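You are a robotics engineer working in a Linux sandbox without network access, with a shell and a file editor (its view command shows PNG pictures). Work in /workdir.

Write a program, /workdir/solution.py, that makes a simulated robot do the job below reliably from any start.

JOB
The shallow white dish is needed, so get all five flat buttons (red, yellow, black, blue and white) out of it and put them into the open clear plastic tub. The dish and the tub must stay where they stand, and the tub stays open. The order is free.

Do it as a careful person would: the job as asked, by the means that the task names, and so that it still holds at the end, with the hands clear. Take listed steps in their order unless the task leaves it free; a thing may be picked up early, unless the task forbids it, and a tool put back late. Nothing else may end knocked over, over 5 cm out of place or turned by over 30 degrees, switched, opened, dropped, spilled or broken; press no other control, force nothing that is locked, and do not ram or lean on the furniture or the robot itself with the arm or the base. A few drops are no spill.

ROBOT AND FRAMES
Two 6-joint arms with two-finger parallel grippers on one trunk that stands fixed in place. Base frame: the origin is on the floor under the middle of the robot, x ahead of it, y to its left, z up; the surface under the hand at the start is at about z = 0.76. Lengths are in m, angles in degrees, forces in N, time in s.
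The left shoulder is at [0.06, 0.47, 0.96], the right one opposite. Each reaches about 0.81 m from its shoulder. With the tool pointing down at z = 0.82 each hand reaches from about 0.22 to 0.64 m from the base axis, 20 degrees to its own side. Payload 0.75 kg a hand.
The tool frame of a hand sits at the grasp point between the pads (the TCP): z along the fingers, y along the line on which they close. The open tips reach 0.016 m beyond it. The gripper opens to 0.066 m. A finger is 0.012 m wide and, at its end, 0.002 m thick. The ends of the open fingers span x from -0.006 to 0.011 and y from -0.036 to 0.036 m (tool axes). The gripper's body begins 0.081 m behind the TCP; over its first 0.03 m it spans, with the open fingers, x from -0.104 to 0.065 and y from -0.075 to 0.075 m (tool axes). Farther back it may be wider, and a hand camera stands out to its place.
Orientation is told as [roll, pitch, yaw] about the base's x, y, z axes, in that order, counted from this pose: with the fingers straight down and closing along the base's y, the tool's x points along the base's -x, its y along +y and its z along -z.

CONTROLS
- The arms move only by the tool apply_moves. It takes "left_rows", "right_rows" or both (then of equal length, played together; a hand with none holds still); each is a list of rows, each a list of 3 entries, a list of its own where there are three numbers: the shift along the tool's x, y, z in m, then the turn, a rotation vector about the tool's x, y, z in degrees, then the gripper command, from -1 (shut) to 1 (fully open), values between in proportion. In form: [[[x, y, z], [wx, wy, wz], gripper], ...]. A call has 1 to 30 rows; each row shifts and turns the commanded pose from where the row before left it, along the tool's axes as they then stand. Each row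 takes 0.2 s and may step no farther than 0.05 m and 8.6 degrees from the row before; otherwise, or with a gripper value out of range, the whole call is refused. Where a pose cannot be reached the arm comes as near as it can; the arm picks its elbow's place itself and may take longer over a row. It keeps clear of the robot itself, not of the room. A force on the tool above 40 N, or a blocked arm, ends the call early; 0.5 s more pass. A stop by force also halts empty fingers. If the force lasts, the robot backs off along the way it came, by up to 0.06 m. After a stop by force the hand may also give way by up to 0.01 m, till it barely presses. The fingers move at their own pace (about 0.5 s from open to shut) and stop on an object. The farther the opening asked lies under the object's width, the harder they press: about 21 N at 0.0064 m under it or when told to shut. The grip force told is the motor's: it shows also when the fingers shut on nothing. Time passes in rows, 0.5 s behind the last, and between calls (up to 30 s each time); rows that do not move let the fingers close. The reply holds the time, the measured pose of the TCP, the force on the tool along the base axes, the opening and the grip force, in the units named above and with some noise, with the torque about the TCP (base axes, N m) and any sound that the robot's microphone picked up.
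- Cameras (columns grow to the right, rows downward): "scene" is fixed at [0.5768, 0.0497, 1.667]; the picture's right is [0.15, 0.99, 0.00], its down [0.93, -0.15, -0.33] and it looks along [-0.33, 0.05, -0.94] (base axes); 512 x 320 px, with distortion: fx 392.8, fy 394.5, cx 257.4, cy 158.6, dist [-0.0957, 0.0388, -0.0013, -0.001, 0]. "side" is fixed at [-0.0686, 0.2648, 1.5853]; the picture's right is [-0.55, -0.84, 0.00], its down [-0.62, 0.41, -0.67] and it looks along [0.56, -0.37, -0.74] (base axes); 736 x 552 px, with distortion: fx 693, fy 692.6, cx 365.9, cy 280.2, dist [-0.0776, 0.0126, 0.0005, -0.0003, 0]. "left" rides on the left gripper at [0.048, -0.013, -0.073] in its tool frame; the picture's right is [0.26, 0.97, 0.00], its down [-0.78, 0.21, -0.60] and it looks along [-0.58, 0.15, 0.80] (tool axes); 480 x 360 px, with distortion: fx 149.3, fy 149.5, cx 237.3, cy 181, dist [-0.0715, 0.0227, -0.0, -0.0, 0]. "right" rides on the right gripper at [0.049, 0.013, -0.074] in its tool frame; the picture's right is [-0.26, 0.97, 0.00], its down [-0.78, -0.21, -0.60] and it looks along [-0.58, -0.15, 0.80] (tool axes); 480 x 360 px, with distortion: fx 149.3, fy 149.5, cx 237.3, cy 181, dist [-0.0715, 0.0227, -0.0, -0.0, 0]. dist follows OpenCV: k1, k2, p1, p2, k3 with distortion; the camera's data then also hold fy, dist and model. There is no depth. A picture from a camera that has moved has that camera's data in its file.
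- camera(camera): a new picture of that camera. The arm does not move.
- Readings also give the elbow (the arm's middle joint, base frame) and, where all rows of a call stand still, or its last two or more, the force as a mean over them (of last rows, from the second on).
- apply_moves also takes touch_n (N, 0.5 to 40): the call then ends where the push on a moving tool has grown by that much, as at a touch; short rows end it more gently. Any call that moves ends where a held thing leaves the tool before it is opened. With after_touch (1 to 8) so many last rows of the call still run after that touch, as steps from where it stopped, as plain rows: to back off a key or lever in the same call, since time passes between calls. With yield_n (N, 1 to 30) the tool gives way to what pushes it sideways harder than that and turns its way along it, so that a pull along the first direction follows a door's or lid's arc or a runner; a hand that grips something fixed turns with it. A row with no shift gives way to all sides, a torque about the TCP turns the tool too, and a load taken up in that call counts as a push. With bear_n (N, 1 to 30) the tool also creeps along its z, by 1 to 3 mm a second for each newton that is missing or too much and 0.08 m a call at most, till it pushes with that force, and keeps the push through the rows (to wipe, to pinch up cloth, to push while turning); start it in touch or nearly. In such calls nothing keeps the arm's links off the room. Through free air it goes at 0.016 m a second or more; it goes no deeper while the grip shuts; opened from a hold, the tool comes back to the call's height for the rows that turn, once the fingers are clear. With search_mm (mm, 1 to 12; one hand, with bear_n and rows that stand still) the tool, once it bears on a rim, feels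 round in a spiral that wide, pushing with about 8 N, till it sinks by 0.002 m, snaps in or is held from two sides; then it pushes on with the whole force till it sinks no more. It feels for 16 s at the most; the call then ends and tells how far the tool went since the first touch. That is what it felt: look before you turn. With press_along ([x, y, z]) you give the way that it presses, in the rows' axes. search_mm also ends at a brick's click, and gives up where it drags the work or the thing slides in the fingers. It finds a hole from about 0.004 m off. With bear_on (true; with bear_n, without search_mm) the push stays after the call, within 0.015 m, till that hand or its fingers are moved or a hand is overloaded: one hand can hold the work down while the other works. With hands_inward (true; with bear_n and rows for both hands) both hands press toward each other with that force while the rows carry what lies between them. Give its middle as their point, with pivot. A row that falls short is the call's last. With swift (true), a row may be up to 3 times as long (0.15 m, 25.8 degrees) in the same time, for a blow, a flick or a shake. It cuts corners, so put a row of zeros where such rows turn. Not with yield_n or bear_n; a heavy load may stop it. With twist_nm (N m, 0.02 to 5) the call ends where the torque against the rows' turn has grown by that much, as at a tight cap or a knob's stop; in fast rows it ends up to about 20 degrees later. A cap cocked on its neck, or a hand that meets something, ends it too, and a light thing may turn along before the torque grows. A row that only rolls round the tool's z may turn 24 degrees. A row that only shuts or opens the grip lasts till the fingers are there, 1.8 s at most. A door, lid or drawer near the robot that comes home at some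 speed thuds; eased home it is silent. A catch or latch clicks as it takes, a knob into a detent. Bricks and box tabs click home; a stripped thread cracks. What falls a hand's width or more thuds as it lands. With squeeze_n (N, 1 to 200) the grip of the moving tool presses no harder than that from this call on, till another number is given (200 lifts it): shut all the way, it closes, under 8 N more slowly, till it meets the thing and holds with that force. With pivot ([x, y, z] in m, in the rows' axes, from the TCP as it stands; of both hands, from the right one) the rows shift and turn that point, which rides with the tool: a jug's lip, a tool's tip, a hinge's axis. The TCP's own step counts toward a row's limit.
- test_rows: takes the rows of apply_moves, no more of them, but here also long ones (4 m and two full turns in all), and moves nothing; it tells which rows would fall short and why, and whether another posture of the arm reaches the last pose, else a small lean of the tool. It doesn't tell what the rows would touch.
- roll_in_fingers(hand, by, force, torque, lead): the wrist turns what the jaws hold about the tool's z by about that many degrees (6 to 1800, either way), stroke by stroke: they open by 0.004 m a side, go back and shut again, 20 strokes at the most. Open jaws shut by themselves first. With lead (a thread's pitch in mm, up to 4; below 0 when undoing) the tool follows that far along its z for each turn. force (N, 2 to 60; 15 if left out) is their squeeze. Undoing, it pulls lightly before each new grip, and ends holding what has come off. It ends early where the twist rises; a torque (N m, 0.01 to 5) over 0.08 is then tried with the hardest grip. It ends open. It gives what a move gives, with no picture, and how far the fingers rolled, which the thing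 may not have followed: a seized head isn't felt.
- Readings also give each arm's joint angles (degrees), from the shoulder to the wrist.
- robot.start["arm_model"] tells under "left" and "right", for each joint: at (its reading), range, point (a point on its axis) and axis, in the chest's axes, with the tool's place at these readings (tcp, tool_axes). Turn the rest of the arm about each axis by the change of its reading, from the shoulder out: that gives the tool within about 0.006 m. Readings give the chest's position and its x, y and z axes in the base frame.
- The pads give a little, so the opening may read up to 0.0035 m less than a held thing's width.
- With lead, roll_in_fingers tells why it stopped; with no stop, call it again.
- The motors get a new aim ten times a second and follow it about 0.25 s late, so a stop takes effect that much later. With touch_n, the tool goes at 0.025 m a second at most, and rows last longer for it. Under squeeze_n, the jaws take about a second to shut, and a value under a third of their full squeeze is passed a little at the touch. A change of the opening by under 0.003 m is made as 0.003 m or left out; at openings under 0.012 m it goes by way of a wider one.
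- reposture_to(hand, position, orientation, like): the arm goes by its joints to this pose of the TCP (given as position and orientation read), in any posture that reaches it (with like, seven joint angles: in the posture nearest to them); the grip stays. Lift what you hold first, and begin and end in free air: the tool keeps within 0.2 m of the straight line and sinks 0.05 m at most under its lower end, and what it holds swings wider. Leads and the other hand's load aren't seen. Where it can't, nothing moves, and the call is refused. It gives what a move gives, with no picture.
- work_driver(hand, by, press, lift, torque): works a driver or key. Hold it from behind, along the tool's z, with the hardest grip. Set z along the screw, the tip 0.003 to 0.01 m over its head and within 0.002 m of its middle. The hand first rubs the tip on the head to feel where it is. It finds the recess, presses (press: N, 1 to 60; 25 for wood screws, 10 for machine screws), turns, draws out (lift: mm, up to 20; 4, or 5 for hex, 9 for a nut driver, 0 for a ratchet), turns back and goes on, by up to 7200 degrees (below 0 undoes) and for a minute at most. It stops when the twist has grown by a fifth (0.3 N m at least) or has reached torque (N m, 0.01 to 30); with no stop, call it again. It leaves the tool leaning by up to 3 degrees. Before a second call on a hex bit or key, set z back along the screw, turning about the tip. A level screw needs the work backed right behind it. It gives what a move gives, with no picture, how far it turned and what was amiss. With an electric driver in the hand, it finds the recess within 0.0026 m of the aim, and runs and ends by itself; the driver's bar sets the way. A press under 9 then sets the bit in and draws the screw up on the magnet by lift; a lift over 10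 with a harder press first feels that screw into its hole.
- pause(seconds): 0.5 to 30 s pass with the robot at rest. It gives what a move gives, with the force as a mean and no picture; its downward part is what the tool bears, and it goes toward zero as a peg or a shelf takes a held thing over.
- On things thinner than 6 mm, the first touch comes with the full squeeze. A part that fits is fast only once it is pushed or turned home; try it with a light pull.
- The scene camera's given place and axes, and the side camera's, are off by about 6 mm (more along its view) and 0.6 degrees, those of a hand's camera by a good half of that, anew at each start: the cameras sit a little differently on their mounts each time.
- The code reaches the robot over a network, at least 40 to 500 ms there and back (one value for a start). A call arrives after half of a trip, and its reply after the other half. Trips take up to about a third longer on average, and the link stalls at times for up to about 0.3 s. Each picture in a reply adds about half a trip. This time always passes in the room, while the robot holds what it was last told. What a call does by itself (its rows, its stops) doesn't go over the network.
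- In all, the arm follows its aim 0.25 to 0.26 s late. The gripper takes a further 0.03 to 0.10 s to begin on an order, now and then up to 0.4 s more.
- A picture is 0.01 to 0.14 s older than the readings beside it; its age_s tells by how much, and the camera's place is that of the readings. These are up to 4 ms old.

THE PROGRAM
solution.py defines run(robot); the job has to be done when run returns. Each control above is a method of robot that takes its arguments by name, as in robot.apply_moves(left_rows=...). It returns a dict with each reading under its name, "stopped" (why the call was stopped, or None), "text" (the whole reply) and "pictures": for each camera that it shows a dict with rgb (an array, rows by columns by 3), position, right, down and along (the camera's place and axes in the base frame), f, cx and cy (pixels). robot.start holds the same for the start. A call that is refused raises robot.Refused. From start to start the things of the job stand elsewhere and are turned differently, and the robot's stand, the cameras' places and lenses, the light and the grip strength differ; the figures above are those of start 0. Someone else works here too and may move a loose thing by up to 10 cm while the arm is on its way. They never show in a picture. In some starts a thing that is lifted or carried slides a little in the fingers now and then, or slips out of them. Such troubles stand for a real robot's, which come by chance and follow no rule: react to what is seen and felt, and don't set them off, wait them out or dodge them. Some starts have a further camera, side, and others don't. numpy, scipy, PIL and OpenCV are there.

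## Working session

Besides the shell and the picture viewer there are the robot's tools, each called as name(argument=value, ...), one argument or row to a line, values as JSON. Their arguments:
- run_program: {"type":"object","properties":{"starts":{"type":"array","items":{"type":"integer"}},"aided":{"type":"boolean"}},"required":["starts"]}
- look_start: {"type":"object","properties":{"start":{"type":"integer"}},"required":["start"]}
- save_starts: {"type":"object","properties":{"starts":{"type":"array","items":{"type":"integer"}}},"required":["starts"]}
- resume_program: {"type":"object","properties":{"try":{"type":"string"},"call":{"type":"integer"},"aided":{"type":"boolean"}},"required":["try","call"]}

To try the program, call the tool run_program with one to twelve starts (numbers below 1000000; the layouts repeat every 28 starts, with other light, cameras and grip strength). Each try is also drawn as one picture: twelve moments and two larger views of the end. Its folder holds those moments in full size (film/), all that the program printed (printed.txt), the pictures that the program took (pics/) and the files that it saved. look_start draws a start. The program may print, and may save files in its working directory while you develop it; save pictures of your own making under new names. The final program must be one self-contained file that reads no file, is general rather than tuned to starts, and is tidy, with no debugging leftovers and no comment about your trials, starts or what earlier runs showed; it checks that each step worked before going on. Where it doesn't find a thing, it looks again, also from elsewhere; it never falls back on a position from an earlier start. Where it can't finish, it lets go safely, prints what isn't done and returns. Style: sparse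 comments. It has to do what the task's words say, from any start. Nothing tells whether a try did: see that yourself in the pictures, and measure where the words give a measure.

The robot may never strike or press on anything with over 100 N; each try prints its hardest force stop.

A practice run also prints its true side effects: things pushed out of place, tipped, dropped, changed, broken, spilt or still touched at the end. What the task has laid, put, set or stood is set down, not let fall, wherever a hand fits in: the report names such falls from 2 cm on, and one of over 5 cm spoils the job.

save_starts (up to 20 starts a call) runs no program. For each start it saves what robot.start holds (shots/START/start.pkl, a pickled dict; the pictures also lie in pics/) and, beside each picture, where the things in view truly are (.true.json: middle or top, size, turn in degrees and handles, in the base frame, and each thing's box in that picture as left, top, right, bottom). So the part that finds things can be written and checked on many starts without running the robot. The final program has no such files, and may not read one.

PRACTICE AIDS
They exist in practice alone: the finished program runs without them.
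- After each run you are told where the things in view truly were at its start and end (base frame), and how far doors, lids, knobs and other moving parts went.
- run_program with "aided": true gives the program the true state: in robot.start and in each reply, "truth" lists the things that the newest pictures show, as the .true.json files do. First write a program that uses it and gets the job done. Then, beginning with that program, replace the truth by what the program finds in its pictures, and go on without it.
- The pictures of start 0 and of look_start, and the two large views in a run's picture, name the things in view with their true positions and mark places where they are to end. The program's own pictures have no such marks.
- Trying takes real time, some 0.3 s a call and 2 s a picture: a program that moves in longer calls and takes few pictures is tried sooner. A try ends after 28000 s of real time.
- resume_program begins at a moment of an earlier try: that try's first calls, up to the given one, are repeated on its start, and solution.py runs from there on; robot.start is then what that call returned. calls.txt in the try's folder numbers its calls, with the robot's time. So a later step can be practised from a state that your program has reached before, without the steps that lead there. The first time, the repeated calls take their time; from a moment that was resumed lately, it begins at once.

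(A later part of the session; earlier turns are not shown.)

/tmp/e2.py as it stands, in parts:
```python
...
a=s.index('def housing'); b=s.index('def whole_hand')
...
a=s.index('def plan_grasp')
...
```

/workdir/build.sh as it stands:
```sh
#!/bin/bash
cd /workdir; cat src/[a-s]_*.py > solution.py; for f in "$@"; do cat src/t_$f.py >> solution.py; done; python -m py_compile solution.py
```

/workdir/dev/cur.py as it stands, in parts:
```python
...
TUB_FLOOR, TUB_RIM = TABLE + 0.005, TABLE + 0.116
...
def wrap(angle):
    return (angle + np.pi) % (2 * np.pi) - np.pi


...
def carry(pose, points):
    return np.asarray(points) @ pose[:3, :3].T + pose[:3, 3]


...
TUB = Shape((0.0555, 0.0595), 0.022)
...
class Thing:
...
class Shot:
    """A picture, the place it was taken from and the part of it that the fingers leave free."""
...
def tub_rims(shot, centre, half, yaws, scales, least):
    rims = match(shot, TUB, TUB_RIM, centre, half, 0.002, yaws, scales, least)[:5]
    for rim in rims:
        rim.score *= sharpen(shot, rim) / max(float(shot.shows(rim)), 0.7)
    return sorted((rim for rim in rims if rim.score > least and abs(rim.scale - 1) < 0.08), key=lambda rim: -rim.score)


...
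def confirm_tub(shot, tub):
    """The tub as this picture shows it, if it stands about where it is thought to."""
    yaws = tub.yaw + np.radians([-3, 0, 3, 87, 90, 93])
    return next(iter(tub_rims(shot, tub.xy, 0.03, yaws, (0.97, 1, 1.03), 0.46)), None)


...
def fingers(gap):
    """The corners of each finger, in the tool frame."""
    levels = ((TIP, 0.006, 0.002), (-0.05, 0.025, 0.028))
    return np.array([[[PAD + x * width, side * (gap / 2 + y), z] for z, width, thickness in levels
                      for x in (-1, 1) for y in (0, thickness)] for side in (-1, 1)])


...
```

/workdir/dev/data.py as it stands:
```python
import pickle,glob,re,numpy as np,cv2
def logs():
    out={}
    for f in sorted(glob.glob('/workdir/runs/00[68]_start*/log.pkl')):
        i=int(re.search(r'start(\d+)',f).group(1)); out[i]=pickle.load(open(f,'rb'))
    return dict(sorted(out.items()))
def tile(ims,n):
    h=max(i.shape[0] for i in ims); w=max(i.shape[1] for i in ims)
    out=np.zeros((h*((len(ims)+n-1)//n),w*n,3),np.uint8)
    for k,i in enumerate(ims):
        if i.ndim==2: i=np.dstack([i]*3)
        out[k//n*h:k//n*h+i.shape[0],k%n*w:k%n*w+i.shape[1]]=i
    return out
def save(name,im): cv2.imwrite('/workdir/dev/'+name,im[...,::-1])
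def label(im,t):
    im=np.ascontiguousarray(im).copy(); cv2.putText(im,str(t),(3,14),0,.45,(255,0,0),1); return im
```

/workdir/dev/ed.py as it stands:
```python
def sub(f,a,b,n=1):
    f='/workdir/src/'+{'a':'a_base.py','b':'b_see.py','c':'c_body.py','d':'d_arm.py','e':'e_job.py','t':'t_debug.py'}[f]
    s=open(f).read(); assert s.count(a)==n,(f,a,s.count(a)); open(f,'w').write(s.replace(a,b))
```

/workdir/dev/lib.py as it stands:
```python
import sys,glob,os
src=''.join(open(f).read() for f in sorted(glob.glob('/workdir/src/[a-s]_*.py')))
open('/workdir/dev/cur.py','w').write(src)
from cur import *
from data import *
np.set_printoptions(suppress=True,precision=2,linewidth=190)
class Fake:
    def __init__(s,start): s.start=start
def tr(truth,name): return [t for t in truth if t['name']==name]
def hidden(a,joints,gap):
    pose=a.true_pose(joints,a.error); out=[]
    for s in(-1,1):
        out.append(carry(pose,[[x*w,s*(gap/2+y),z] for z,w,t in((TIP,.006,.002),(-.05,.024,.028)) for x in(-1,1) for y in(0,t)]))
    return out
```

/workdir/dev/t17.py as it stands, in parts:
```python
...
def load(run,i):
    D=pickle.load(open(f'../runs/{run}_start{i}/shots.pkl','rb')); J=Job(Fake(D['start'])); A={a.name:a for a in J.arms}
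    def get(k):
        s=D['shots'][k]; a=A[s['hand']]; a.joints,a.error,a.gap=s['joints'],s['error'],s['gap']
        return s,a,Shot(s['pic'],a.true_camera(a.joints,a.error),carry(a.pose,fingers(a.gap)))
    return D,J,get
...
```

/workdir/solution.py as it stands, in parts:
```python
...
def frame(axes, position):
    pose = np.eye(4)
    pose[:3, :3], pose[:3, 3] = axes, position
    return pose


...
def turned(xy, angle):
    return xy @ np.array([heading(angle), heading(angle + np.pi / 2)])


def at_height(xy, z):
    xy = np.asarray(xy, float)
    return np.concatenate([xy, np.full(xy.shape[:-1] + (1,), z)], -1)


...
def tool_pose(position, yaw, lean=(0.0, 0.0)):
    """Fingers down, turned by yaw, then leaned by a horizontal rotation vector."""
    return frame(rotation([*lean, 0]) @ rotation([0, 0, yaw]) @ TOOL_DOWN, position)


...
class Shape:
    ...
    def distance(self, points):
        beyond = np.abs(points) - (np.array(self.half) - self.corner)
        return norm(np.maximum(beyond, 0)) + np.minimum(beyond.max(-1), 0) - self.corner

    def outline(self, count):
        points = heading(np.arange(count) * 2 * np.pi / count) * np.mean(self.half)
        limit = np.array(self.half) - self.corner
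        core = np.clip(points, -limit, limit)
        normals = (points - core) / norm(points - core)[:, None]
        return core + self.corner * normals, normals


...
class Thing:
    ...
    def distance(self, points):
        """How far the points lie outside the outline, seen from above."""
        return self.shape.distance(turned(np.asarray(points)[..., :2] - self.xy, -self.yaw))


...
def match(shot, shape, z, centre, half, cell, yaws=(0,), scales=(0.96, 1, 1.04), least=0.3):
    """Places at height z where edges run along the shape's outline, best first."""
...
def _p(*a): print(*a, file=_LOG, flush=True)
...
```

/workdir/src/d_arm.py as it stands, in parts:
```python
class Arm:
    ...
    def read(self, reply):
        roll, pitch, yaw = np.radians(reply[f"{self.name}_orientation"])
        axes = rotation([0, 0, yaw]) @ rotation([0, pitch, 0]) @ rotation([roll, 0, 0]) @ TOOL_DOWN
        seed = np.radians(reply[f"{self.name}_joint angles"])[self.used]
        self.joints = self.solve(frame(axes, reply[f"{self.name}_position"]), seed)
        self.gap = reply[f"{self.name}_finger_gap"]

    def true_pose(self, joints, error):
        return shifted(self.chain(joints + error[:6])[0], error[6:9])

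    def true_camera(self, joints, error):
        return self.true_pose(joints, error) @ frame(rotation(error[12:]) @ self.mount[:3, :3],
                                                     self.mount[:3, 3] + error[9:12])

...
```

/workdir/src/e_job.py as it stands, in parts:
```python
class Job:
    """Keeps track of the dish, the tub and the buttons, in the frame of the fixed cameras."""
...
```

```bash
cd /workdir; grep -n -B7 -A2 "deliver ====.*holds True" runs/024_start112/log.txt | cut -c1-210; echo; grep -n -B8 "pick ====.*-> False" runs/024_start112/log.txt runs/024_start119/log.txt -h | cut -c1-210; echo; grep -h -B5 -A3 "set_down ====.*holds True" runs/024_start121/log.txt runs/024_start139/log.txt | cut -c1-210; echo; grep -h -B3 -A8 "left the tool" runs/024_start115/log.txt | cut -c1-260
```

```text
132-[145 c87] check_tub from the hand [381.6, -43.2] 0.71 0.976 
133-[149 c88] move l to [389.2, -29.1, 927.0] yaw 62 lean 12 err [-0.8, -1.5, 1.4] rot [-0.0, -0.1, -0.2] gap 20.1 F [-18.0, 26.6, -5.5]  
134-[149 c89] shot 20
135-[149 c89] check_tub from the hand [383.6, -44.6] 0.80 0.972 
136-[158 c91] move l to [383.6, -44.6, 927.0] yaw 152 lean 14 err [0.7, 0.8, 0.7] rot [-0.1, 0.1, -0.2] gap 20.1 F [-16.6, 27.3, -5.2]  
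137-[158 c92] shot 21
138-[158 c92] check_tub from the hand [383.7, -44.6] 0.50 0.974 
139:[158 c92] deliver ==== left () -> None tub [383.7, -44.6] 0.50 0.974 done ['red', 'yellow'] lying ['blue', 'white'] holds True
140-[165 c93] move l to [280.0, 400.0, 1000.0] yaw 0 lean 0 err [-0.3, -1.4, -0.0] rot [-0.7, -0.7, 0.0] gap 20.1 F [12.6, -3.9, 3.1]  
141-[165 c94] survey True dish [425.3, 145.7] tub [384.7, -44.1] 0.85 cpu 23 wall 400

186-[228 c125] move l to [280.0, 400.0, 1000.0] yaw 0 lean 0 err [-1.4, -1.2, 1.2] rot [-0.9, -0.3, -0.2] gap 30.4 F [11.5, -5.3, 1.3]  
187-[228 c126] survey True dish [425.0, 145.2] tub [384.7, -44.1] 0.86 cpu 30 wall 577
188-[234 c127] move l to [435.4, 161.8, 927.0] yaw -105 lean 0 err [-1.8, 3.1, -4.2] rot [0.4, 0.0, 0.2] gap 34.6 F [-16.1, 13.0, -4.2]  
189-[234 c128] shot 29
190-[234 c128] look white[436.0, 165.2]0.59
191-[236 c129] move l to [435.4, 162.8, 825.0] yaw -105 lean 0 err [1.4, -3.1, 1.8] rot [-0.2, -0.2, 0.1] gap 34.6 F [3.9, -3.5, 5.6]  
192-[236 c130] shot 30
193-[236 c130] look white[433.2, 135.5]0.65
194:[236 c130] pick ==== left ('white',) -> False tub [384.7, -44.1] 0.86 0.983 done ['black', 'blue', 'red', 'yellow'] lying ['white'] holds False
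--
134-[146 c86] survey True dish [428.2, 164.3] tub [306.7, -22.7] 0.72 cpu 22 wall 354
135-[151 c87] move l to [452.6, 157.0, 927.0] yaw 0 lean 0 err [-0.6, 1.3, -9.6] rot [0.9, 0.7, 0.2] gap 34.2 F [-16.1, 14.2, -2.6]  
136-[151 c88] shot 20
137-[151 c88] look yellow[428.6, 142.2]0.97 black[450.7, 157.0]0.99
138-[154 c89] move l to [453.2, 157.0, 825.0] yaw 0 lean 0 err [0.2, -1.3, -2.5] rot [0.2, 0.2, -0.0] gap 34.2 F [1.8, -2.8, 6.3]  
139-[154 c90] shot 21
140-[154 c90] calibrate l n36 j [0.0, 0.0, 0.1, 1.3, 1.7, -3.5] s [3.1, 18.5, 0.3, 2.2, 1.1, -8.7] [0.0, 0.2, 0.1] rms 0.34
141-[154 c90] look yellow[428.8, 142.1]0.98 black[431.7, 180.7]0.99
142:[154 c90] pick ==== left ('black',) -> False tub [306.7, -22.7] 0.72 0.988 done ['blue', 'red', 'white'] lying ['black', 'yellow'] holds False

[323 c217] grip l gap 20.0 at [468.0, 39.6, 780.5] 33.1 F [-9.2, 10.4, 6.0] 
[324 c218] move l to [468.0, 39.6, 825.0] yaw 45 lean 5 err [-1.8, 1.4, -10.7] rot [0.7, 0.7, -0.1] gap 20.0 F [4.2, -4.1, -7.5] ==== FAIL 
[324 c218] calibrate l n46 j [0.0, -0.0, -0.2, -0.0, 0.4, 0.1] s [13.9, -2.9, 0.2, -1.5, -0.1, 1.1] [0.0, -0.1, 0.0] rms 0.38
[324 c218] pick ==== left ('black',) -> True tub [456.2, -104.5] 0.76 0.991 done ['blue', 'red', 'white'] lying ['yellow'] holds True
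[331 c219] move l to [314.3, -2.5, 825.0] yaw -83 lean 0 err [-0.7, 2.0, -8.0] rot [0.8, 0.1, -0.0] gap 20.0 F [2.8, -4.8, -5.7] ==== FAIL 
[331 c219] set_down ==== left (array([0.314, 0.   ]),) -> None tub [456.2, -104.5] 0.76 0.991 done ['blue', 'red', 'white'] lying ['yellow'] holds True
[335 c220] move l to [280.0, 400.0, 1000.0] yaw 0 lean 0 err [-1.2, -1.3, -3.7] rot [-0.3, 0.2, -0.3] gap 20.0 F [10.4, -4.8, 2.2]  
[335 c221] survey True dish [443.0, 43.9] tub [456.2, -104.5] 0.76 cpu 47 wall 823
[341 c222] move l to [314.3, -2.5, 825.0] yaw -83 lean 0 err [-1.1, 0.9, -1.6] rot [0.6, -0.2, -0.0] gap 20.0 F [-9.3, 20.4, 0.8]  
--
[48 c29] grip l gap 20.4 at [405.0, 64.8, 783.8] 33.4 F [10.7, -12.5, 9.2] 
[50 c30] move l to [405.0, 64.8, 825.0] yaw 38 lean 0 err [-1.5, 1.4, -7.9] rot [0.5, 0.5, 0.0] gap 20.4 F [-1.5, 1.0, -8.0] ==== FAIL 
[50 c30] calibrate l n26 j [-0.0, -0.0, -0.1, -2.2, -1.0, 0.6] s [-21.1, -15.6, -0.4, 3.8, 0.1, -4.0] [0.1, -0.1, -0.0] rms 0.36
[50 c30] pick ==== left ('blue',) -> True tub [442.9, -175.8] 0.77 0.980 done [] lying ['black', 'red', 'white', 'yellow'] holds True
[56 c31] move l to [289.2, -2.2, 825.0] yaw -60 lean 0 err [-0.1, 3.2, -7.4] rot [0.7, 0.2, -0.1] gap 20.4 F [6.4, -11.4, -5.4] ==== FAIL 
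[56 c31] set_down ==== left (array([0.288, 0.   ]),) -> None tub [442.9, -175.8] 0.77 0.980 done [] lying ['black', 'red', 'white', 'yellow'] holds True
[59 c32] move l to [280.0, 400.0, 1000.0] yaw 0 lean 0 err [-1.1, -0.7, -3.1] rot [-0.8, 0.1, -0.4] gap 20.4 F [12.2, -3.4, 3.0]  
[59 c33] ==== TRUE button dish [432.0, 47.0, 772.0] -90.0 0
[59 c33] survey True dish [416.7, 42.1] tub [442.8, -175.8] 0.78 cpu 11 wall 119

[178 c114] move r to [385.4, 13.8, 825.0] yaw 30 lean 9 err [-0.1, -0.4, -1.3] rot [-0.2, 0.2, 0.0] gap 20.4 F [1.5, 2.8, -6.9]  
[178 c114] calibrate r n47 j [0.0, -0.1, 0.1, 1.3, 0.5, -0.9] s [2.4, -4.8, 0.2, 4.4, -1.4, -3.2] [0.2, 0.1, 0.0] rms 0.42
[178 c114] pick ==== right ('white',) -> True tub [312.7, -180.7] 0.89 0.989 done ['black', 'red', 'yellow'] lying ['blue'] holds True
[181 c115] move r to [316.9, -165.3, 927.0] yaw 75 lean 0 err [42.2, 110.2, 0.9] rot [4.3, -4.7, -27.6] gap 0.0 F [3.7, 4.3, 2.1] ==== FAIL stopped in row 6 (right hand): the held thing left the tool; the comma
[181 c115] deliver ==== right () -> None tub [312.7, -180.7] 0.89 0.989 done ['black', 'red', 'yellow'] lying ['blue'] holds False
[184 c116] move r to [280.0, -400.0, 1000.0] yaw 0 lean 0 err [-1.4, 0.3, -0.1] rot [1.4, -0.6, 0.2] gap 0.0 F [10.5, 4.7, 2.8]  
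[184 c117] survey True dish [371.9, -2.1] tub [312.8, -180.7] 0.87 cpu 32 wall 464
[184 c118] search ==== lying [('blue', [359.9, 17.5]), ('white', [461.8, 45.1])] done ['black', 'red', 'yellow']
[191 c119] move r to [460.8, 43.7, 927.0] yaw 52 lean 25 err [-6.5, 4.8, 2.1] rot [2.5, -2.3, -0.3] gap 34.0 F [-16.0, -22.4, -1.8]  
[191 c120] shot 24
[191 c120] look white[459.7, 48.0]0.91
[193 c121] move r to [458.7, 46.7, 823.1] yaw 52 lean 25 err [0.3, -0.4, -1.2] rot [0.4, 0.0, 0.1] gap 34.0 F [-12.1, -13.9, 3.4]  
```

```bash
cd /workdir/dev; cat t17.py | head -20; cat > t30.py <<'E'
from lib import *
import re
out=[]
for d in sorted(glob.glob('../runs/024_start*')):
    D=pickle.load(open(d+'/shots.pkl','rb')); J=Job(Fake(D['start'])); A={a.name:a for a in J.arms}; msg=''
    L=open(d+'/log.txt').read()
    for n,x,y in re.findall(r'shot (\d+)\n.*check_tub from the hand \[(.*), (.*)\]',L):
        s=D['shots'][int(n)]; a=A[s['hand']]; T=tr(s['truth'],'plastic tub')
        if not T: continue
        shot=Shot(s['pic'],a.true_camera(s['joints'],s['error']),carry(a.true_pose(s['joints'],s['error']),fingers(s['gap'])))
        y0=np.radians(T[0]['yaw']); xy=np.array([float(x),float(y)])/1000; r=[]
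        for off in (0,np.pi/2):
            R=tub_rims(shot,xy,0.03,y0+off+np.radians([-3,0,3]),(0.97,1,1.03),0.3); r.append(R[0].score if R else 0)
        t=confirm_tub(shot,Thing(TUB,xy,TUB_RIM,y0))
        msg+=f" {s['hand'][0]}{np.degrees(wrap(2*(t.yaw-y0))/2):.0f}({r[0]:.2f}/{r[1]:.2f})" if t else ' none'
    print(d[-8:],msg)
E
python t30.py
```

```text
from lib import *
import sys
def load(run,i):
    D=pickle.load(open(f'../runs/{run}_start{i}/shots.pkl','rb')); J=Job(Fake(D['start'])); A={a.name:a for a in J.arms}
    def get(k):
        s=D['shots'][k]; a=A[s['hand']]; a.joints,a.error,a.gap=s['joints'],s['error'],s['gap']
        return s,a,Shot(s['pic'],a.true_camera(a.joints,a.error),carry(a.pose,fingers(a.gap)))
    return D,J,get
def tubs(shot,centre):
    out=[]
    for tub in match(shot, TUB, TUB_RIM, centre, .12, 0.002, np.radians(np.arange(0, 180, 5)), (1,), 0.3)[:3]:
        m=tub.score; c=sharpen(shot,tub); sh=float(shot.shows(tub)); r,_,b=shot.tone(tub,(.5,.7,.85))
        out.append((tub,f"{np.round(tub.xy*1000)} m{m:.2f} c{c:.2f} sh{sh:.2f} ->{m*c/max(sh,.7):.2f} sc{tub.scale:.3f} b-r{b-r:.2f}"))
    return out
if __name__=='__main__':
    ims=[]
    for i,ks in((45,(25,26,15)),(5,None)):
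        D,J,get=load('013',i)
        if ks is None: ks=[k for k,s in enumerate(D['shots']) if s['n'] in(250,254,194)]
        for k in ks:
start112  l-0(0.54/0.40) l-0(0.51/0.39) l-0(0.54/0.40) l-0(0.72/0.57) l0(0.80/0.69) l-0(0.51/0.42) l-0(0.55/0.44) l0(0.52/0.43) l0(0.51/0.43)
start113  r1(0.96/0.00) r1(0.94/0.53) r0(0.92/0.59) r0(0.94/0.00) r0(0.95/0.58)
start115  r-0(0.67/0.73) r-0(0.77/0.77) r-0(0.71/0.72) r0(0.71/0.68) r0(0.66/0.66)
start116  l-1(0.88/0.65) l-1(0.83/0.56) l-0(0.85/0.59) l-0(0.86/0.56) l-1(0.89/0.64)
start119  l-1(0.75/0.46) l-1(0.71/0.40) l-0(0.73/0.49) l-0(0.64/0.48) l-0(0.73/0.47)
start121  r3(0.76/0.53) r2(0.79/0.51) r3(0.74/0.54) r3(0.76/0.51) r3(0.77/0.54)
start123  l1(0.72/0.51) l2(0.72/0.59) l2(0.74/0.57) l2(0.74/0.60) l1(0.79/0.59)
start126  r-1(0.91/0.86) r-1(0.89/0.80) r-1(0.87/0.78) r-1(0.92/0.80) r-1(0.87/0.84)
start131  r-0(0.88/0.70) r-0(0.91/0.69) r-1(0.88/0.73) r-1(0.89/0.73) r-1(0.89/0.62)
start135  r0(0.84/0.62) r-0(0.87/0.65) r-0(0.87/0.62) r0(0.88/0.64) r-0(0.89/0.61)
start139  r0(0.86/0.70) r0(0.88/0.61) r0(0.86/0.72) r0(0.87/0.73) r0(0.88/0.73)
_start86  r-88(0.85/0.86) r-88(0.74/0.82) r3(0.83/0.57) r2(0.91/0.89) r2(0.83/0.84) r-88(0.77/0.83) r2(0.81/0.61) r2(0.90/0.89) r1(0.82/0.80)
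```

```bash
cd /workdir/dev; python - <<'E'
from ed import sub
sub('e','''            if not tub:
                return
            self.tub = tub
        else:
''','''            if not tub:
                return
            change = tub.distance(carry(tool_pose(self.tub.point, self.tub.yaw), at_height(TUB.outline(16)[0], 0)))
            self.tub = tub
            if np.abs(change).max() < 0.002:
                break
        else:
''')
sub('e','''            change = tub.distance(carry(tool_pose(self.tub.point, self.tub.yaw), at_height(TUB.outline(16)[0], 0)))
''','''            change = tub.distance(self.tub.xy + turned(TUB.outline(16)[0], self.tub.yaw))
''')
sub('a','''    return frame(u @ v, picture["position"])

''','''    return frame(u @ v, picture["position"])
''')
E
cd ..; ./build.sh; python - <<'E'
import ast,re,collections
s=open('/workdir/solution.py').read(); t=ast.parse(s)
names=collections.Counter(re.findall(r'[A-Za-z_]\w*',s))
defs=[n.name for n in ast.walk(t) if isinstance(n,(ast.FunctionDef,ast.ClassDef))]+[n.id for n in ast.walk(t) if isinstance(n,ast.Name) and isinstance(n.ctx,ast.Store)]+[n.attr for n in ast.walk(t) if isinstance(n,ast.Attribute) and isinstance(n.ctx,ast.Store)]
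print([d for d in set(defs) if names[d]<2]); print(max(map(len,s.splitlines())),len(s.splitlines()))
for f in ast.walk(t):
    if isinstance(f,ast.FunctionDef):
        st={n.id for n in ast.walk(f) if isinstance(n,ast.Name) and isinstance(n.ctx,ast.Store)}|{a.arg for a in f.args.args}; ld={n.id for n in ast.walk(f) if isinstance(n,ast.Name) and isinstance(n.ctx,ast.Load)}
        if st-ld-{'_'}: print(f.name,st-ld)
L=s.splitlines()
for i,l in enumerate(L):
    if len(l)>120: print(i,len(l))
    if re.match(r'(def|class|@)',l) and not L[i-1].startswith('@') and (L[i-1] or L[i-2] or not L[i-3]): print('blank',i,l)
E
grep -n "#" solution.py
```

```text
[]
121 1054
215 121
blank 449 class Arm:
21:# Heights of the TCP that clear the tub and the dish, and heights of the two close looks over a grasp.
26:# A joint trails its aim by its friction; the shoulder also sags with the arm's stretch.
28:# Joint offsets, shift of the arm, shift and turn of the camera on its mount.
637:            # Fingers that close while they touch the dish drag it along, so they narrow beforehand.
```

```bash
cd /workdir; sed -n 216p solution.py; cd dev; python - <<'E'
from ed import sub
sub('b','''        agreement, seen = (cv2.filter2D(cosine, -1, band * np.cos(angle)) + cv2.filter2D(sine, -1, band * np.sin(angle)),
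                           cv2.filter2D(free, -1, band))
        scores.append(agreement / np.maximum(seen, 0.7))
''','''        agreement = cv2.filter2D(cosine, -1, band * np.cos(angle)) + cv2.filter2D(sine, -1, band * np.sin(angle))
        scores.append(agreement / np.maximum(cv2.filter2D(free, -1, band), 0.7))
''')
sub('d','class Arm:','\n\nclass Arm:')
E
cd ..; ./build.sh; sed -n 440,454p solution.py; grep -c "_p(\|pickle\|truth" solution.py; cp solution.py dev/final_a.py
```

```text
        agreement, seen = (cv2.filter2D(cosine, -1, band * np.cos(angle)) + cv2.filter2D(sine, -1, band * np.sin(angle)),
        poses = pose @ spins
        points = placed(poses, whole_hand(FULL_GAP / 2))
        outside = tub.distance(points)
        rises = TUB_RIM - np.where((outside > -0.009) & (outside < 0.016), points[..., 2], np.inf).min(-1)
        for pose, rise, tip in zip(poses, rises, points[:, :20].mean(1)):
            fall, roll = tip[2] + rise - TUB_FLOOR, abs(arm.roll(pose))
            cost = fall + 0.2 * norm(tip[:2] - tub.xy) + 0.001 * roll ** 2 + (roll > ROLL_LIMIT)
            plans.append((cost - 0.004 * lined_up(now, pose), shifted(pose, [0, 0, rise]), fall))
    return min(plans, key=lambda plan: plan[0])[1:]


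class Arm:
    """One arm, steered in true poses: it corrects for joint offsets and joint friction."""

    def __init__(self, robot, name, arms):
0
```

run_program(
  starts=[145,146,148,150,152,153,155,156,157,158,160,161],
)

```text
start 145: the program ran to its end; ended at 213 s after 142 calls; force stops 0; side effects: none; picture: runs/025_start145/film.png
truly, at the start (base frame, m): button middle [0.38, -0.023, 0.766], turned -90.0 degrees; plastic tub middle [0.355, -0.17, 0.818], turned 117.0 degrees; button middle [0.358, -0.007, 0.766], turned -90.0 degrees; button middle [0.402, -0.007, 0.766], turned -90.0 degrees; button middle [0.366, 0.019, 0.766], turned -90.0 degrees; button middle [0.394, 0.019, 0.766], turned -90.0 degrees; button dish middle [0.38, 0.0, 0.772], turned -90.0 degrees; sewing thread middle [0.535, -0.318, 0.76]; pair of shorts middle [0.617, -0.096, 0.766], its own corners [[0.539, 0.037, 0.761], [0.525, 0.041, 0.761], [0.555, -0.321, 0.762], [0.505, -0.198, 0.762]], 56% lying open
truly, at the end (base frame, m): button middle [0.348, -0.225, 0.769], turned -126.0 degrees; plastic tub middle [0.336, -0.233, 0.818], turned 118.0 degrees; button middle [0.347, -0.227, 0.766], turned -175.0 degrees; button middle [0.348, -0.227, 0.777], turned 157.0 degrees; button middle [0.346, -0.224, 0.773], turned -39.0 degrees; button middle [0.347, -0.225, 0.78], turned -114.0 degrees; wrist strap middle [0.526, -0.48, 0.762]; sewing thread middle [0.535, -0.318, 0.76]; charging cable plug middle [0.575, -0.498, 0.763], turned -54.0 degrees; handwritten list middle [0.644, 0.427, 0.76], its own corners [[0.517, 0.441, 0.76], [0.588, 0.312, 0.76], [0.772, 0.412, 0.76], [0.701, 0.542, 0.76]], 100% lying open; power bank middle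 [0.611, -0.565, 0.772], turned -101.0 degrees
All buttons are in the tub.

start 146: the program ran to its end; ended at 633 s after 375 calls; force stops 0; side effects: none; picture: runs/025_start146/film.png
truly, at the start (base frame, m): button middle [0.38, 0.077, 0.766], turned -90.0 degrees; plastic tub middle [0.39, -0.133, 0.818], turned 7.0 degrees; button middle [0.358, 0.093, 0.766], turned -90.0 degrees; button middle [0.402, 0.093, 0.766], turned -90.0 degrees; button middle [0.366, 0.119, 0.766], turned -90.0 degrees; button middle [0.394, 0.119, 0.766], turned -90.0 degrees; button dish middle [0.38, 0.1, 0.772], turned -90.0 degrees; threaded needle middle [0.491, -0.053, 0.76], turned -9.0 degrees; sewing thread middle [0.535, -0.218, 0.76]
truly, at the end (base frame, m): button middle [0.39, -0.121, 0.766], turned -46.0 degrees; plastic tub middle [0.391, -0.133, 0.818], turned 7.0 degrees; button middle [0.39, -0.118, 0.78], turned -47.0 degrees; button middle [0.39, -0.121, 0.769], turned -121.0 degrees; button middle [0.388, -0.118, 0.773], turned -137.0 degrees; button middle [0.388, -0.119, 0.777], turned -54.0 degrees; wrist strap middle [0.526, -0.38, 0.762]; charging cable plug middle [0.575, -0.398, 0.763], turned -54.0 degrees; button dish middle [0.391, 0.1, 0.772], turned -90.0 degrees; sewing thread middle [0.535, -0.218, 0.76]; power bank middle [0.611, -0.465, 0.772], turned -101.0 degrees
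All buttons are in the tub.

start 148: the program ran to its end; ended at 337 s after 220 calls; force stops 0; side effects: none; picture: runs/025_start148/film.png
truly, at the start (base frame, m): button middle [0.38, -0.023, 0.766], turned -90.0 degrees; plastic tub middle [0.414, -0.219, 0.818], turned -81.0 degrees; button middle [0.358, -0.007, 0.766], turned -90.0 degrees; button middle [0.402, -0.007, 0.766], turned -90.0 degrees; button middle [0.366, 0.019, 0.766], turned -90.0 degrees; button middle [0.394, 0.019, 0.766], turned -90.0 degrees; button dish middle [0.38, 0.0, 0.772], turned -90.0 degrees; sewing thread middle [0.535, -0.318, 0.76]; pair of shorts middle [0.617, -0.096, 0.766], its own corners [[0.539, 0.037, 0.761], [0.525, 0.041, 0.761], [0.555, -0.321, 0.762], [0.505, -0.198, 0.762]], 56% lying open
truly, at the end (base frame, m): plastic tub middle [0.414, -0.219, 0.818], turned -81.0 degrees; button middle [0.438, -0.218, 0.78], turned 128.0 degrees; button middle [0.427, -0.218, 0.773], turned -48.0 degrees; button middle [0.431, -0.218, 0.777], turned 56.0 degrees; wrist strap middle [0.526, -0.48, 0.762]; sewing thread middle [0.535, -0.318, 0.76]; charging cable plug middle [0.575, -0.498, 0.763], turned -54.0 degrees; power bank middle [0.611, -0.565, 0.772], turned -101.0 degrees
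All buttons are in the tub.

start 150: the program ran to its end; ended at 429 s after 301 calls; force stops 0; side effects: none; picture: runs/025_start150/film.png
truly, at the start (base frame, m): button middle [0.43, 0.027, 0.766], turned -90.0 degrees; plastic tub middle [0.412, -0.158, 0.818], turned -175.0 degrees; button middle [0.408, 0.043, 0.766], turned -90.0 degrees; button middle [0.452, 0.043, 0.766], turned -90.0 degrees; button middle [0.416, 0.069, 0.766], turned -90.0 degrees; button middle [0.444, 0.069, 0.766], turned -90.0 degrees; button dish middle [0.43, 0.05, 0.772], turned -90.0 degrees
truly, at the end (base frame, m): button middle [0.411, -0.143, 0.766], turned -109.0 degrees; plastic tub middle [0.412, -0.158, 0.818], turned -175.0 degrees; button middle [0.409, -0.147, 0.769], turned -39.0 degrees; button middle [0.411, -0.151, 0.773], turned -32.0 degrees; button middle [0.409, -0.146, 0.777], turned -93.0 degrees; button middle [0.403, -0.125, 0.768], turned -8.0 degrees; wrist strap middle [0.576, -0.43, 0.762]; sewing thread middle [0.585, -0.268, 0.76]; charging cable plug middle [0.625, -0.448, 0.763], turned -54.0 degrees; button dish middle [0.433, 0.045, 0.772], turned -90.0 degrees
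All buttons are in the tub.

start 152: the program ran to its end; ended at 271 s after 151 calls; force stops 0; side effects: none; picture: runs/025_start152/film.png
truly, at the start (base frame, m): button middle [0.38, 0.077, 0.766], turned -90.0 degrees; plastic tub middle [0.325, -0.09, 0.818], turned 141.0 degrees; button middle [0.358, 0.093, 0.766], turned -90.0 degrees; button middle [0.402, 0.093, 0.766], turned -90.0 degrees; button middle [0.366, 0.119, 0.766], turned -90.0 degrees; button middle [0.394, 0.119, 0.766], turned -90.0 degrees; button dish middle [0.38, 0.1, 0.772], turned -90.0 degrees; sewing thread middle [0.535, -0.218, 0.76]; pair of shorts middle [0.617, 0.004, 0.766], its own corners [[0.539, 0.137, 0.761], [0.525, 0.141, 0.761], [0.555, -0.221, 0.762], [0.505, -0.098, 0.762]], 56% lying open
truly, at the end (base frame, m): button middle [0.285, -0.087, 0.766], turned -49.0 degrees; plastic tub middle [0.325, -0.09, 0.818], turned 141.0 degrees; button middle [0.341, -0.096, 0.768], turned 58.0 degrees; button middle [0.308, -0.088, 0.77], turned 55.0 degrees; button middle [0.322, -0.094, 0.766], turned 12.0 degrees; button middle [0.325, -0.091, 0.772], turned 133.0 degrees; wrist strap middle [0.526, -0.38, 0.762]; charging cable plug middle [0.575, -0.398, 0.763], turned -54.0 degrees; sewing thread middle [0.535, -0.218, 0.76]; power bank middle [0.611, -0.465, 0.772], turned -101.0 degrees; button dish middle [0.388, 0.09, 0.772], turned -90.0 degrees
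All buttons are in the tub.

start 153: the program ran to its end; ended at 211 s after 140 calls; force stops 0; side effects: none; picture: runs/025_start153/film.png
truly, at the start (base frame, m): button middle [0.43, 0.127, 0.766], turned -90.0 degrees; plastic tub middle [0.306, -0.101, 0.818], turned -71.0 degrees; button middle [0.408, 0.143, 0.766], turned -90.0 degrees; button middle [0.452, 0.143, 0.766], turned -90.0 degrees; button middle [0.416, 0.169, 0.766], turned -90.0 degrees; button middle [0.444, 0.169, 0.766], turned -90.0 degrees; button dish middle [0.43, 0.15, 0.772], turned -90.0 degrees; sewing thread middle [0.585, -0.168, 0.76]
truly, at the end (base frame, m): button middle [0.304, -0.073, 0.77], turned -46.0 degrees; plastic tub middle [0.306, -0.101, 0.818], turned -71.0 degrees; button middle [0.305, -0.099, 0.769], turned -151.0 degrees; button middle [0.305, -0.066, 0.77], turned -146.0 degrees; button middle [0.304, -0.093, 0.766], turned 170.0 degrees; button middle [0.303, -0.082, 0.77], turned -76.0 degrees; button dish middle [0.433, 0.143, 0.772], turned -89.0 degrees; wrist strap middle [0.576, -0.33, 0.762]; charging cable plug middle [0.625, -0.348, 0.763], turned -54.0 degrees; power bank middle [0.661, -0.415, 0.772], turned -101.0 degrees
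All buttons are in the tub.

start 155: the program ran to its end; ended at 275 s after 156 calls; force stops 0; side effects: none; picture: runs/025_start155/film.png
truly, at the start (base frame, m): button middle [0.38, 0.077, 0.766], turned -90.0 degrees; plastic tub middle [0.345, -0.096, 0.818], turned -120.0 degrees; button middle [0.358, 0.093, 0.766], turned -90.0 degrees; button middle [0.402, 0.093, 0.766], turned -90.0 degrees; button middle [0.366, 0.119, 0.766], turned -90.0 degrees; button middle [0.394, 0.119, 0.766], turned -90.0 degrees; button dish middle [0.38, 0.1, 0.772], turned -90.0 degrees; sewing thread middle [0.535, -0.218, 0.76]
truly, at the end (base frame, m): button middle [0.342, -0.105, 0.777], turned -6.0 degrees; plastic tub middle [0.345, -0.096, 0.818], turned -120.0 degrees; button middle [0.341, -0.105, 0.773], turned 67.0 degrees; button middle [0.316, -0.093, 0.766], turned -43.0 degrees; button middle [0.34, -0.104, 0.766], turned 30.0 degrees; button middle [0.344, -0.104, 0.769], turned 165.0 degrees; wrist strap middle [0.526, -0.38, 0.762]; charging cable plug middle [0.575, -0.398, 0.763], turned -54.0 degrees; sewing thread middle [0.535, -0.218, 0.76]; button dish middle [0.388, 0.096, 0.772], turned -90.0 degrees; power bank middle [0.611, -0.465, 0.772], turned -101.0 degrees
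All buttons are in the tub.

start 156: the program ran to its end; ended at 655 s after 324 calls; force stops 0; side effects: none; picture: runs/025_start156/film.png
truly, at the start (base frame, m): button middle [0.38, 0.077, 0.766], turned -90.0 degrees; plastic tub middle [0.366, -0.107, 0.818], turned 92.0 degrees; button middle [0.358, 0.093, 0.766], turned -90.0 degrees; button middle [0.402, 0.093, 0.766], turned -90.0 degrees; button middle [0.366, 0.119, 0.766], turned -90.0 degrees; button middle [0.394, 0.119, 0.766], turned -90.0 degrees; button dish middle [0.38, 0.1, 0.772], turned -90.0 degrees; sewing thread middle [0.535, -0.218, 0.76]
truly, at the end (base frame, m): button middle [0.395, -0.091, 0.769], turned -52.0 degrees; plastic tub middle [0.367, -0.106, 0.818], turned 92.0 degrees; button middle [0.381, -0.105, 0.766], turned 28.0 degrees; button middle [0.374, -0.106, 0.777], turned -56.0 degrees; button middle [0.379, -0.105, 0.769], turned -24.0 degrees; button middle [0.377, -0.104, 0.773], turned 51.0 degrees; wrist strap middle [0.526, -0.38, 0.762]; charging cable plug middle [0.575, -0.398, 0.763], turned -54.0 degrees; sewing thread middle [0.535, -0.218, 0.76]; button dish middle [0.388, 0.098, 0.772], turned -90.0 degrees; power bank middle [0.611, -0.465, 0.772], turned -101.0 degrees
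All buttons are in the tub.

start 157: the program ran to its end; ended at 448 s after 307 calls; force stops 0; side effects: none; picture: runs/025_start157/film.png
truly, at the start (base frame, m): button middle [0.43, 0.127, 0.766], turned -90.0 degrees; plastic tub middle [0.399, -0.139, 0.818], turned 64.0 degrees; button middle [0.408, 0.143, 0.766], turned -90.0 degrees; button middle [0.452, 0.143, 0.766], turned -90.0 degrees; button middle [0.416, 0.169, 0.766], turned -90.0 degrees; button middle [0.444, 0.169, 0.766], turned -90.0 degrees; button dish middle [0.43, 0.15, 0.772], turned -90.0 degrees; threaded needle middle [0.541, -0.003, 0.76], turned -9.0 degrees; sewing thread middle [0.585, -0.168, 0.76]
truly, at the end (base frame, m): button middle [0.413, -0.143, 0.769], turned -159.0 degrees; plastic tub middle [0.4, -0.138, 0.818], turned 64.0 degrees; button middle [0.415, -0.143, 0.766], turned 154.0 degrees; button middle [0.416, -0.145, 0.777], turned 123.0 degrees; button middle [0.414, -0.143, 0.773], turned 105.0 degrees; button middle [0.414, -0.143, 0.78], turned 50.0 degrees; button dish middle [0.438, 0.15, 0.772], turned -89.0 degrees; wrist strap middle [0.576, -0.33, 0.762]; charging cable plug middle [0.625, -0.348, 0.763], turned -54.0 degrees; power bank middle [0.661, -0.415, 0.772], turned -101.0 degrees
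All buttons are in the tub.

start 158: the program ran to its end; ended at 340 s after 197 calls; force stops 0; side effects: none; picture: runs/025_start158/film.png
truly, at the start (base frame, m): button middle [0.38, -0.023, 0.766], turned -90.0 degrees; plastic tub middle [0.351, -0.237, 0.818], turned -81.0 degrees; button middle [0.358, -0.007, 0.766], turned -90.0 degrees; button middle [0.402, -0.007, 0.766], turned -90.0 degrees; button middle [0.366, 0.019, 0.766], turned -90.0 degrees; button middle [0.394, 0.019, 0.766], turned -90.0 degrees; button dish middle [0.38, 0.0, 0.772], turned -90.0 degrees; threaded needle middle [0.49, -0.153, 0.76], turned -9.0 degrees; sewing thread middle [0.535, -0.318, 0.76]; pair of shorts middle [0.617, -0.096, 0.766], its own corners [[0.539, 0.037, 0.761], [0.525, 0.041, 0.761], [0.555, -0.321, 0.762], [0.505, -0.198, 0.762]], 56% lying open
truly, at the end (base frame, m): button middle [0.364, -0.23, 0.773], turned 166.0 degrees; plastic tub middle [0.351, -0.235, 0.818], turned -80.0 degrees; button middle [0.365, -0.231, 0.777], turned -26.0 degrees; button middle [0.372, -0.235, 0.769], turned -80.0 degrees; button middle [0.365, -0.23, 0.766], turned -118.0 degrees; button middle [0.347, -0.224, 0.768], turned -167.0 degrees; wrist strap middle [0.526, -0.48, 0.762]; sewing thread middle [0.535, -0.318, 0.76]; charging cable plug middle [0.575, -0.498, 0.763], turned -54.0 degrees; threaded needle middle [0.49, -0.153, 0.76], turned -9.0 degrees; power bank middle [0.611, -0.565, 0.772], turned -101.0 degrees; handwritten list middle [0.644, 0.427, 0.76], its own corners [[0.517, 0.441, 0.76], [0.588, 0.312, 0.76], [0.772, 0.412, 0.76], [0.701, 0.542, 0.76]], 100% lying open
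All buttons are in the tub.

start 160: the program ran to its end; ended at 258 s after 144 calls; force stops 0; side effects: none; picture: runs/025_start160/film.png
truly, at the start (base frame, m): button middle [0.43, 0.077, 0.766], turned -90.0 degrees; plastic tub middle [0.378, -0.061, 0.818], turned 165.0 degrees; button middle [0.408, 0.093, 0.766], turned -90.0 degrees; button middle [0.452, 0.093, 0.766], turned -90.0 degrees; button middle [0.416, 0.119, 0.766], turned -90.0 degrees; button middle [0.444, 0.119, 0.766], turned -90.0 degrees; button dish middle [0.43, 0.1, 0.772], turned -90.0 degrees; sewing thread middle [0.585, -0.218, 0.76]
truly, at the end (base frame, m): button middle [0.396, -0.066, 0.768], turned -31.0 degrees; plastic tub middle [0.379, -0.063, 0.818], turned 165.0 degrees; button middle [0.373, -0.061, 0.773], turned 58.0 degrees; button middle [0.368, -0.062, 0.769], turned 75.0 degrees; button middle [0.41, -0.074, 0.766], turned -84.0 degrees; button middle [0.371, -0.063, 0.766], turned 112.0 degrees; wrist strap middle [0.576, -0.38, 0.762]; button dish middle [0.432, 0.097, 0.772], turned -89.0 degrees; charging cable plug middle [0.625, -0.398, 0.763], turned -54.0 degrees; sewing thread middle [0.585, -0.218, 0.76]; power bank middle [0.661, -0.465, 0.772], turned -101.0 degrees
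All buttons are in the tub.

start 161: the program ran to its end; ended at 242 s after 137 calls; force stops 0; side effects: none; picture: runs/025_start161/film.png
truly, at the start (base frame, m): button middle [0.43, 0.027, 0.766], turned -90.0 degrees; plastic tub middle [0.364, -0.105, 0.818], turned 152.0 degrees; button middle [0.408, 0.043, 0.766], turned -90.0 degrees; button middle [0.452, 0.043, 0.766], turned -90.0 degrees; button middle [0.416, 0.069, 0.766], turned -90.0 degrees; button middle [0.444, 0.069, 0.766], turned -90.0 degrees; button dish middle [0.43, 0.05, 0.772], turned -90.0 degrees; threaded needle middle [0.54, -0.103, 0.76], turned -9.0 degrees
truly, at the end (base frame, m): button middle [0.382, -0.119, 0.766], turned 134.0 degrees; plastic tub middle [0.364, -0.105, 0.818], turned 152.0 degrees; button middle [0.352, -0.097, 0.769], turned 35.0 degrees; button middle [0.36, -0.119, 0.769], turned 47.0 degrees; button middle [0.355, -0.105, 0.766], turned 34.0 degrees; button middle [0.365, -0.138, 0.766], turned 166.0 degrees; wrist strap middle [0.576, -0.43, 0.762]; sewing thread middle [0.585, -0.268, 0.76]; charging cable plug middle [0.625, -0.448, 0.763], turned -54.0 degrees; button dish middle [0.433, 0.051, 0.772], turned -87.0 degrees
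All buttons are in the tub.
```

```bash
cd /workdir; cmp solution.py dev/final_a.py && echo same; cmp solution.py runs/025_start148/solution.py && echo same_as_run; ls runs/025_start148/film runs/025_start145/film; ls runs/025_start148/pics | grep png | tail -8; ls runs/025_start145/pics | grep png | head -40 | tr '\n' ' '
```

```text
same
same_as_run
runs/025_start145/film:
00_0s.png
01_12s.png
02_31s.png
03_46s.png
04_68s.png
05_84s.png
06_103s.png
07_118s.png
08_140s.png
09_160s.png
10_195s.png
11_213s.png

runs/025_start148/film:
00_0s.png
01_26s.png
02_45s.png
03_74s.png
04_106s.png
05_132s.png
06_162s.png
07_192s.png
08_239s.png
09_300s.png
10_311s.png
11_337s.png
224_side.png
226_right.png
229_right.png
230_scene.png
232_right.png
242_right.png
247_right.png
249_scene.png
000_left.png 000_right.png 000_scene.png 000_side.png 003_scene.png 004_scene.png 007_right.png 009_right.png 012_right.png 014_right.png 017_scene.png 020_right.png 022_right.png 023_scene.png 025_right.png 041_right.png 046_right.png 048_scene.png 051_right.png 053_right.png 054_scene.png 056_right.png 069_right.png 074_right.png 077_scene.png 080_right.png 082_right.png 083_scene.png 085_right.png 099_right.png 104_right.png 107_scene.png 110_right.png 112_right.png 113_scene.png 115_right.png 117_right.png 132_right.png 137_right.png 139_scene.png 
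```

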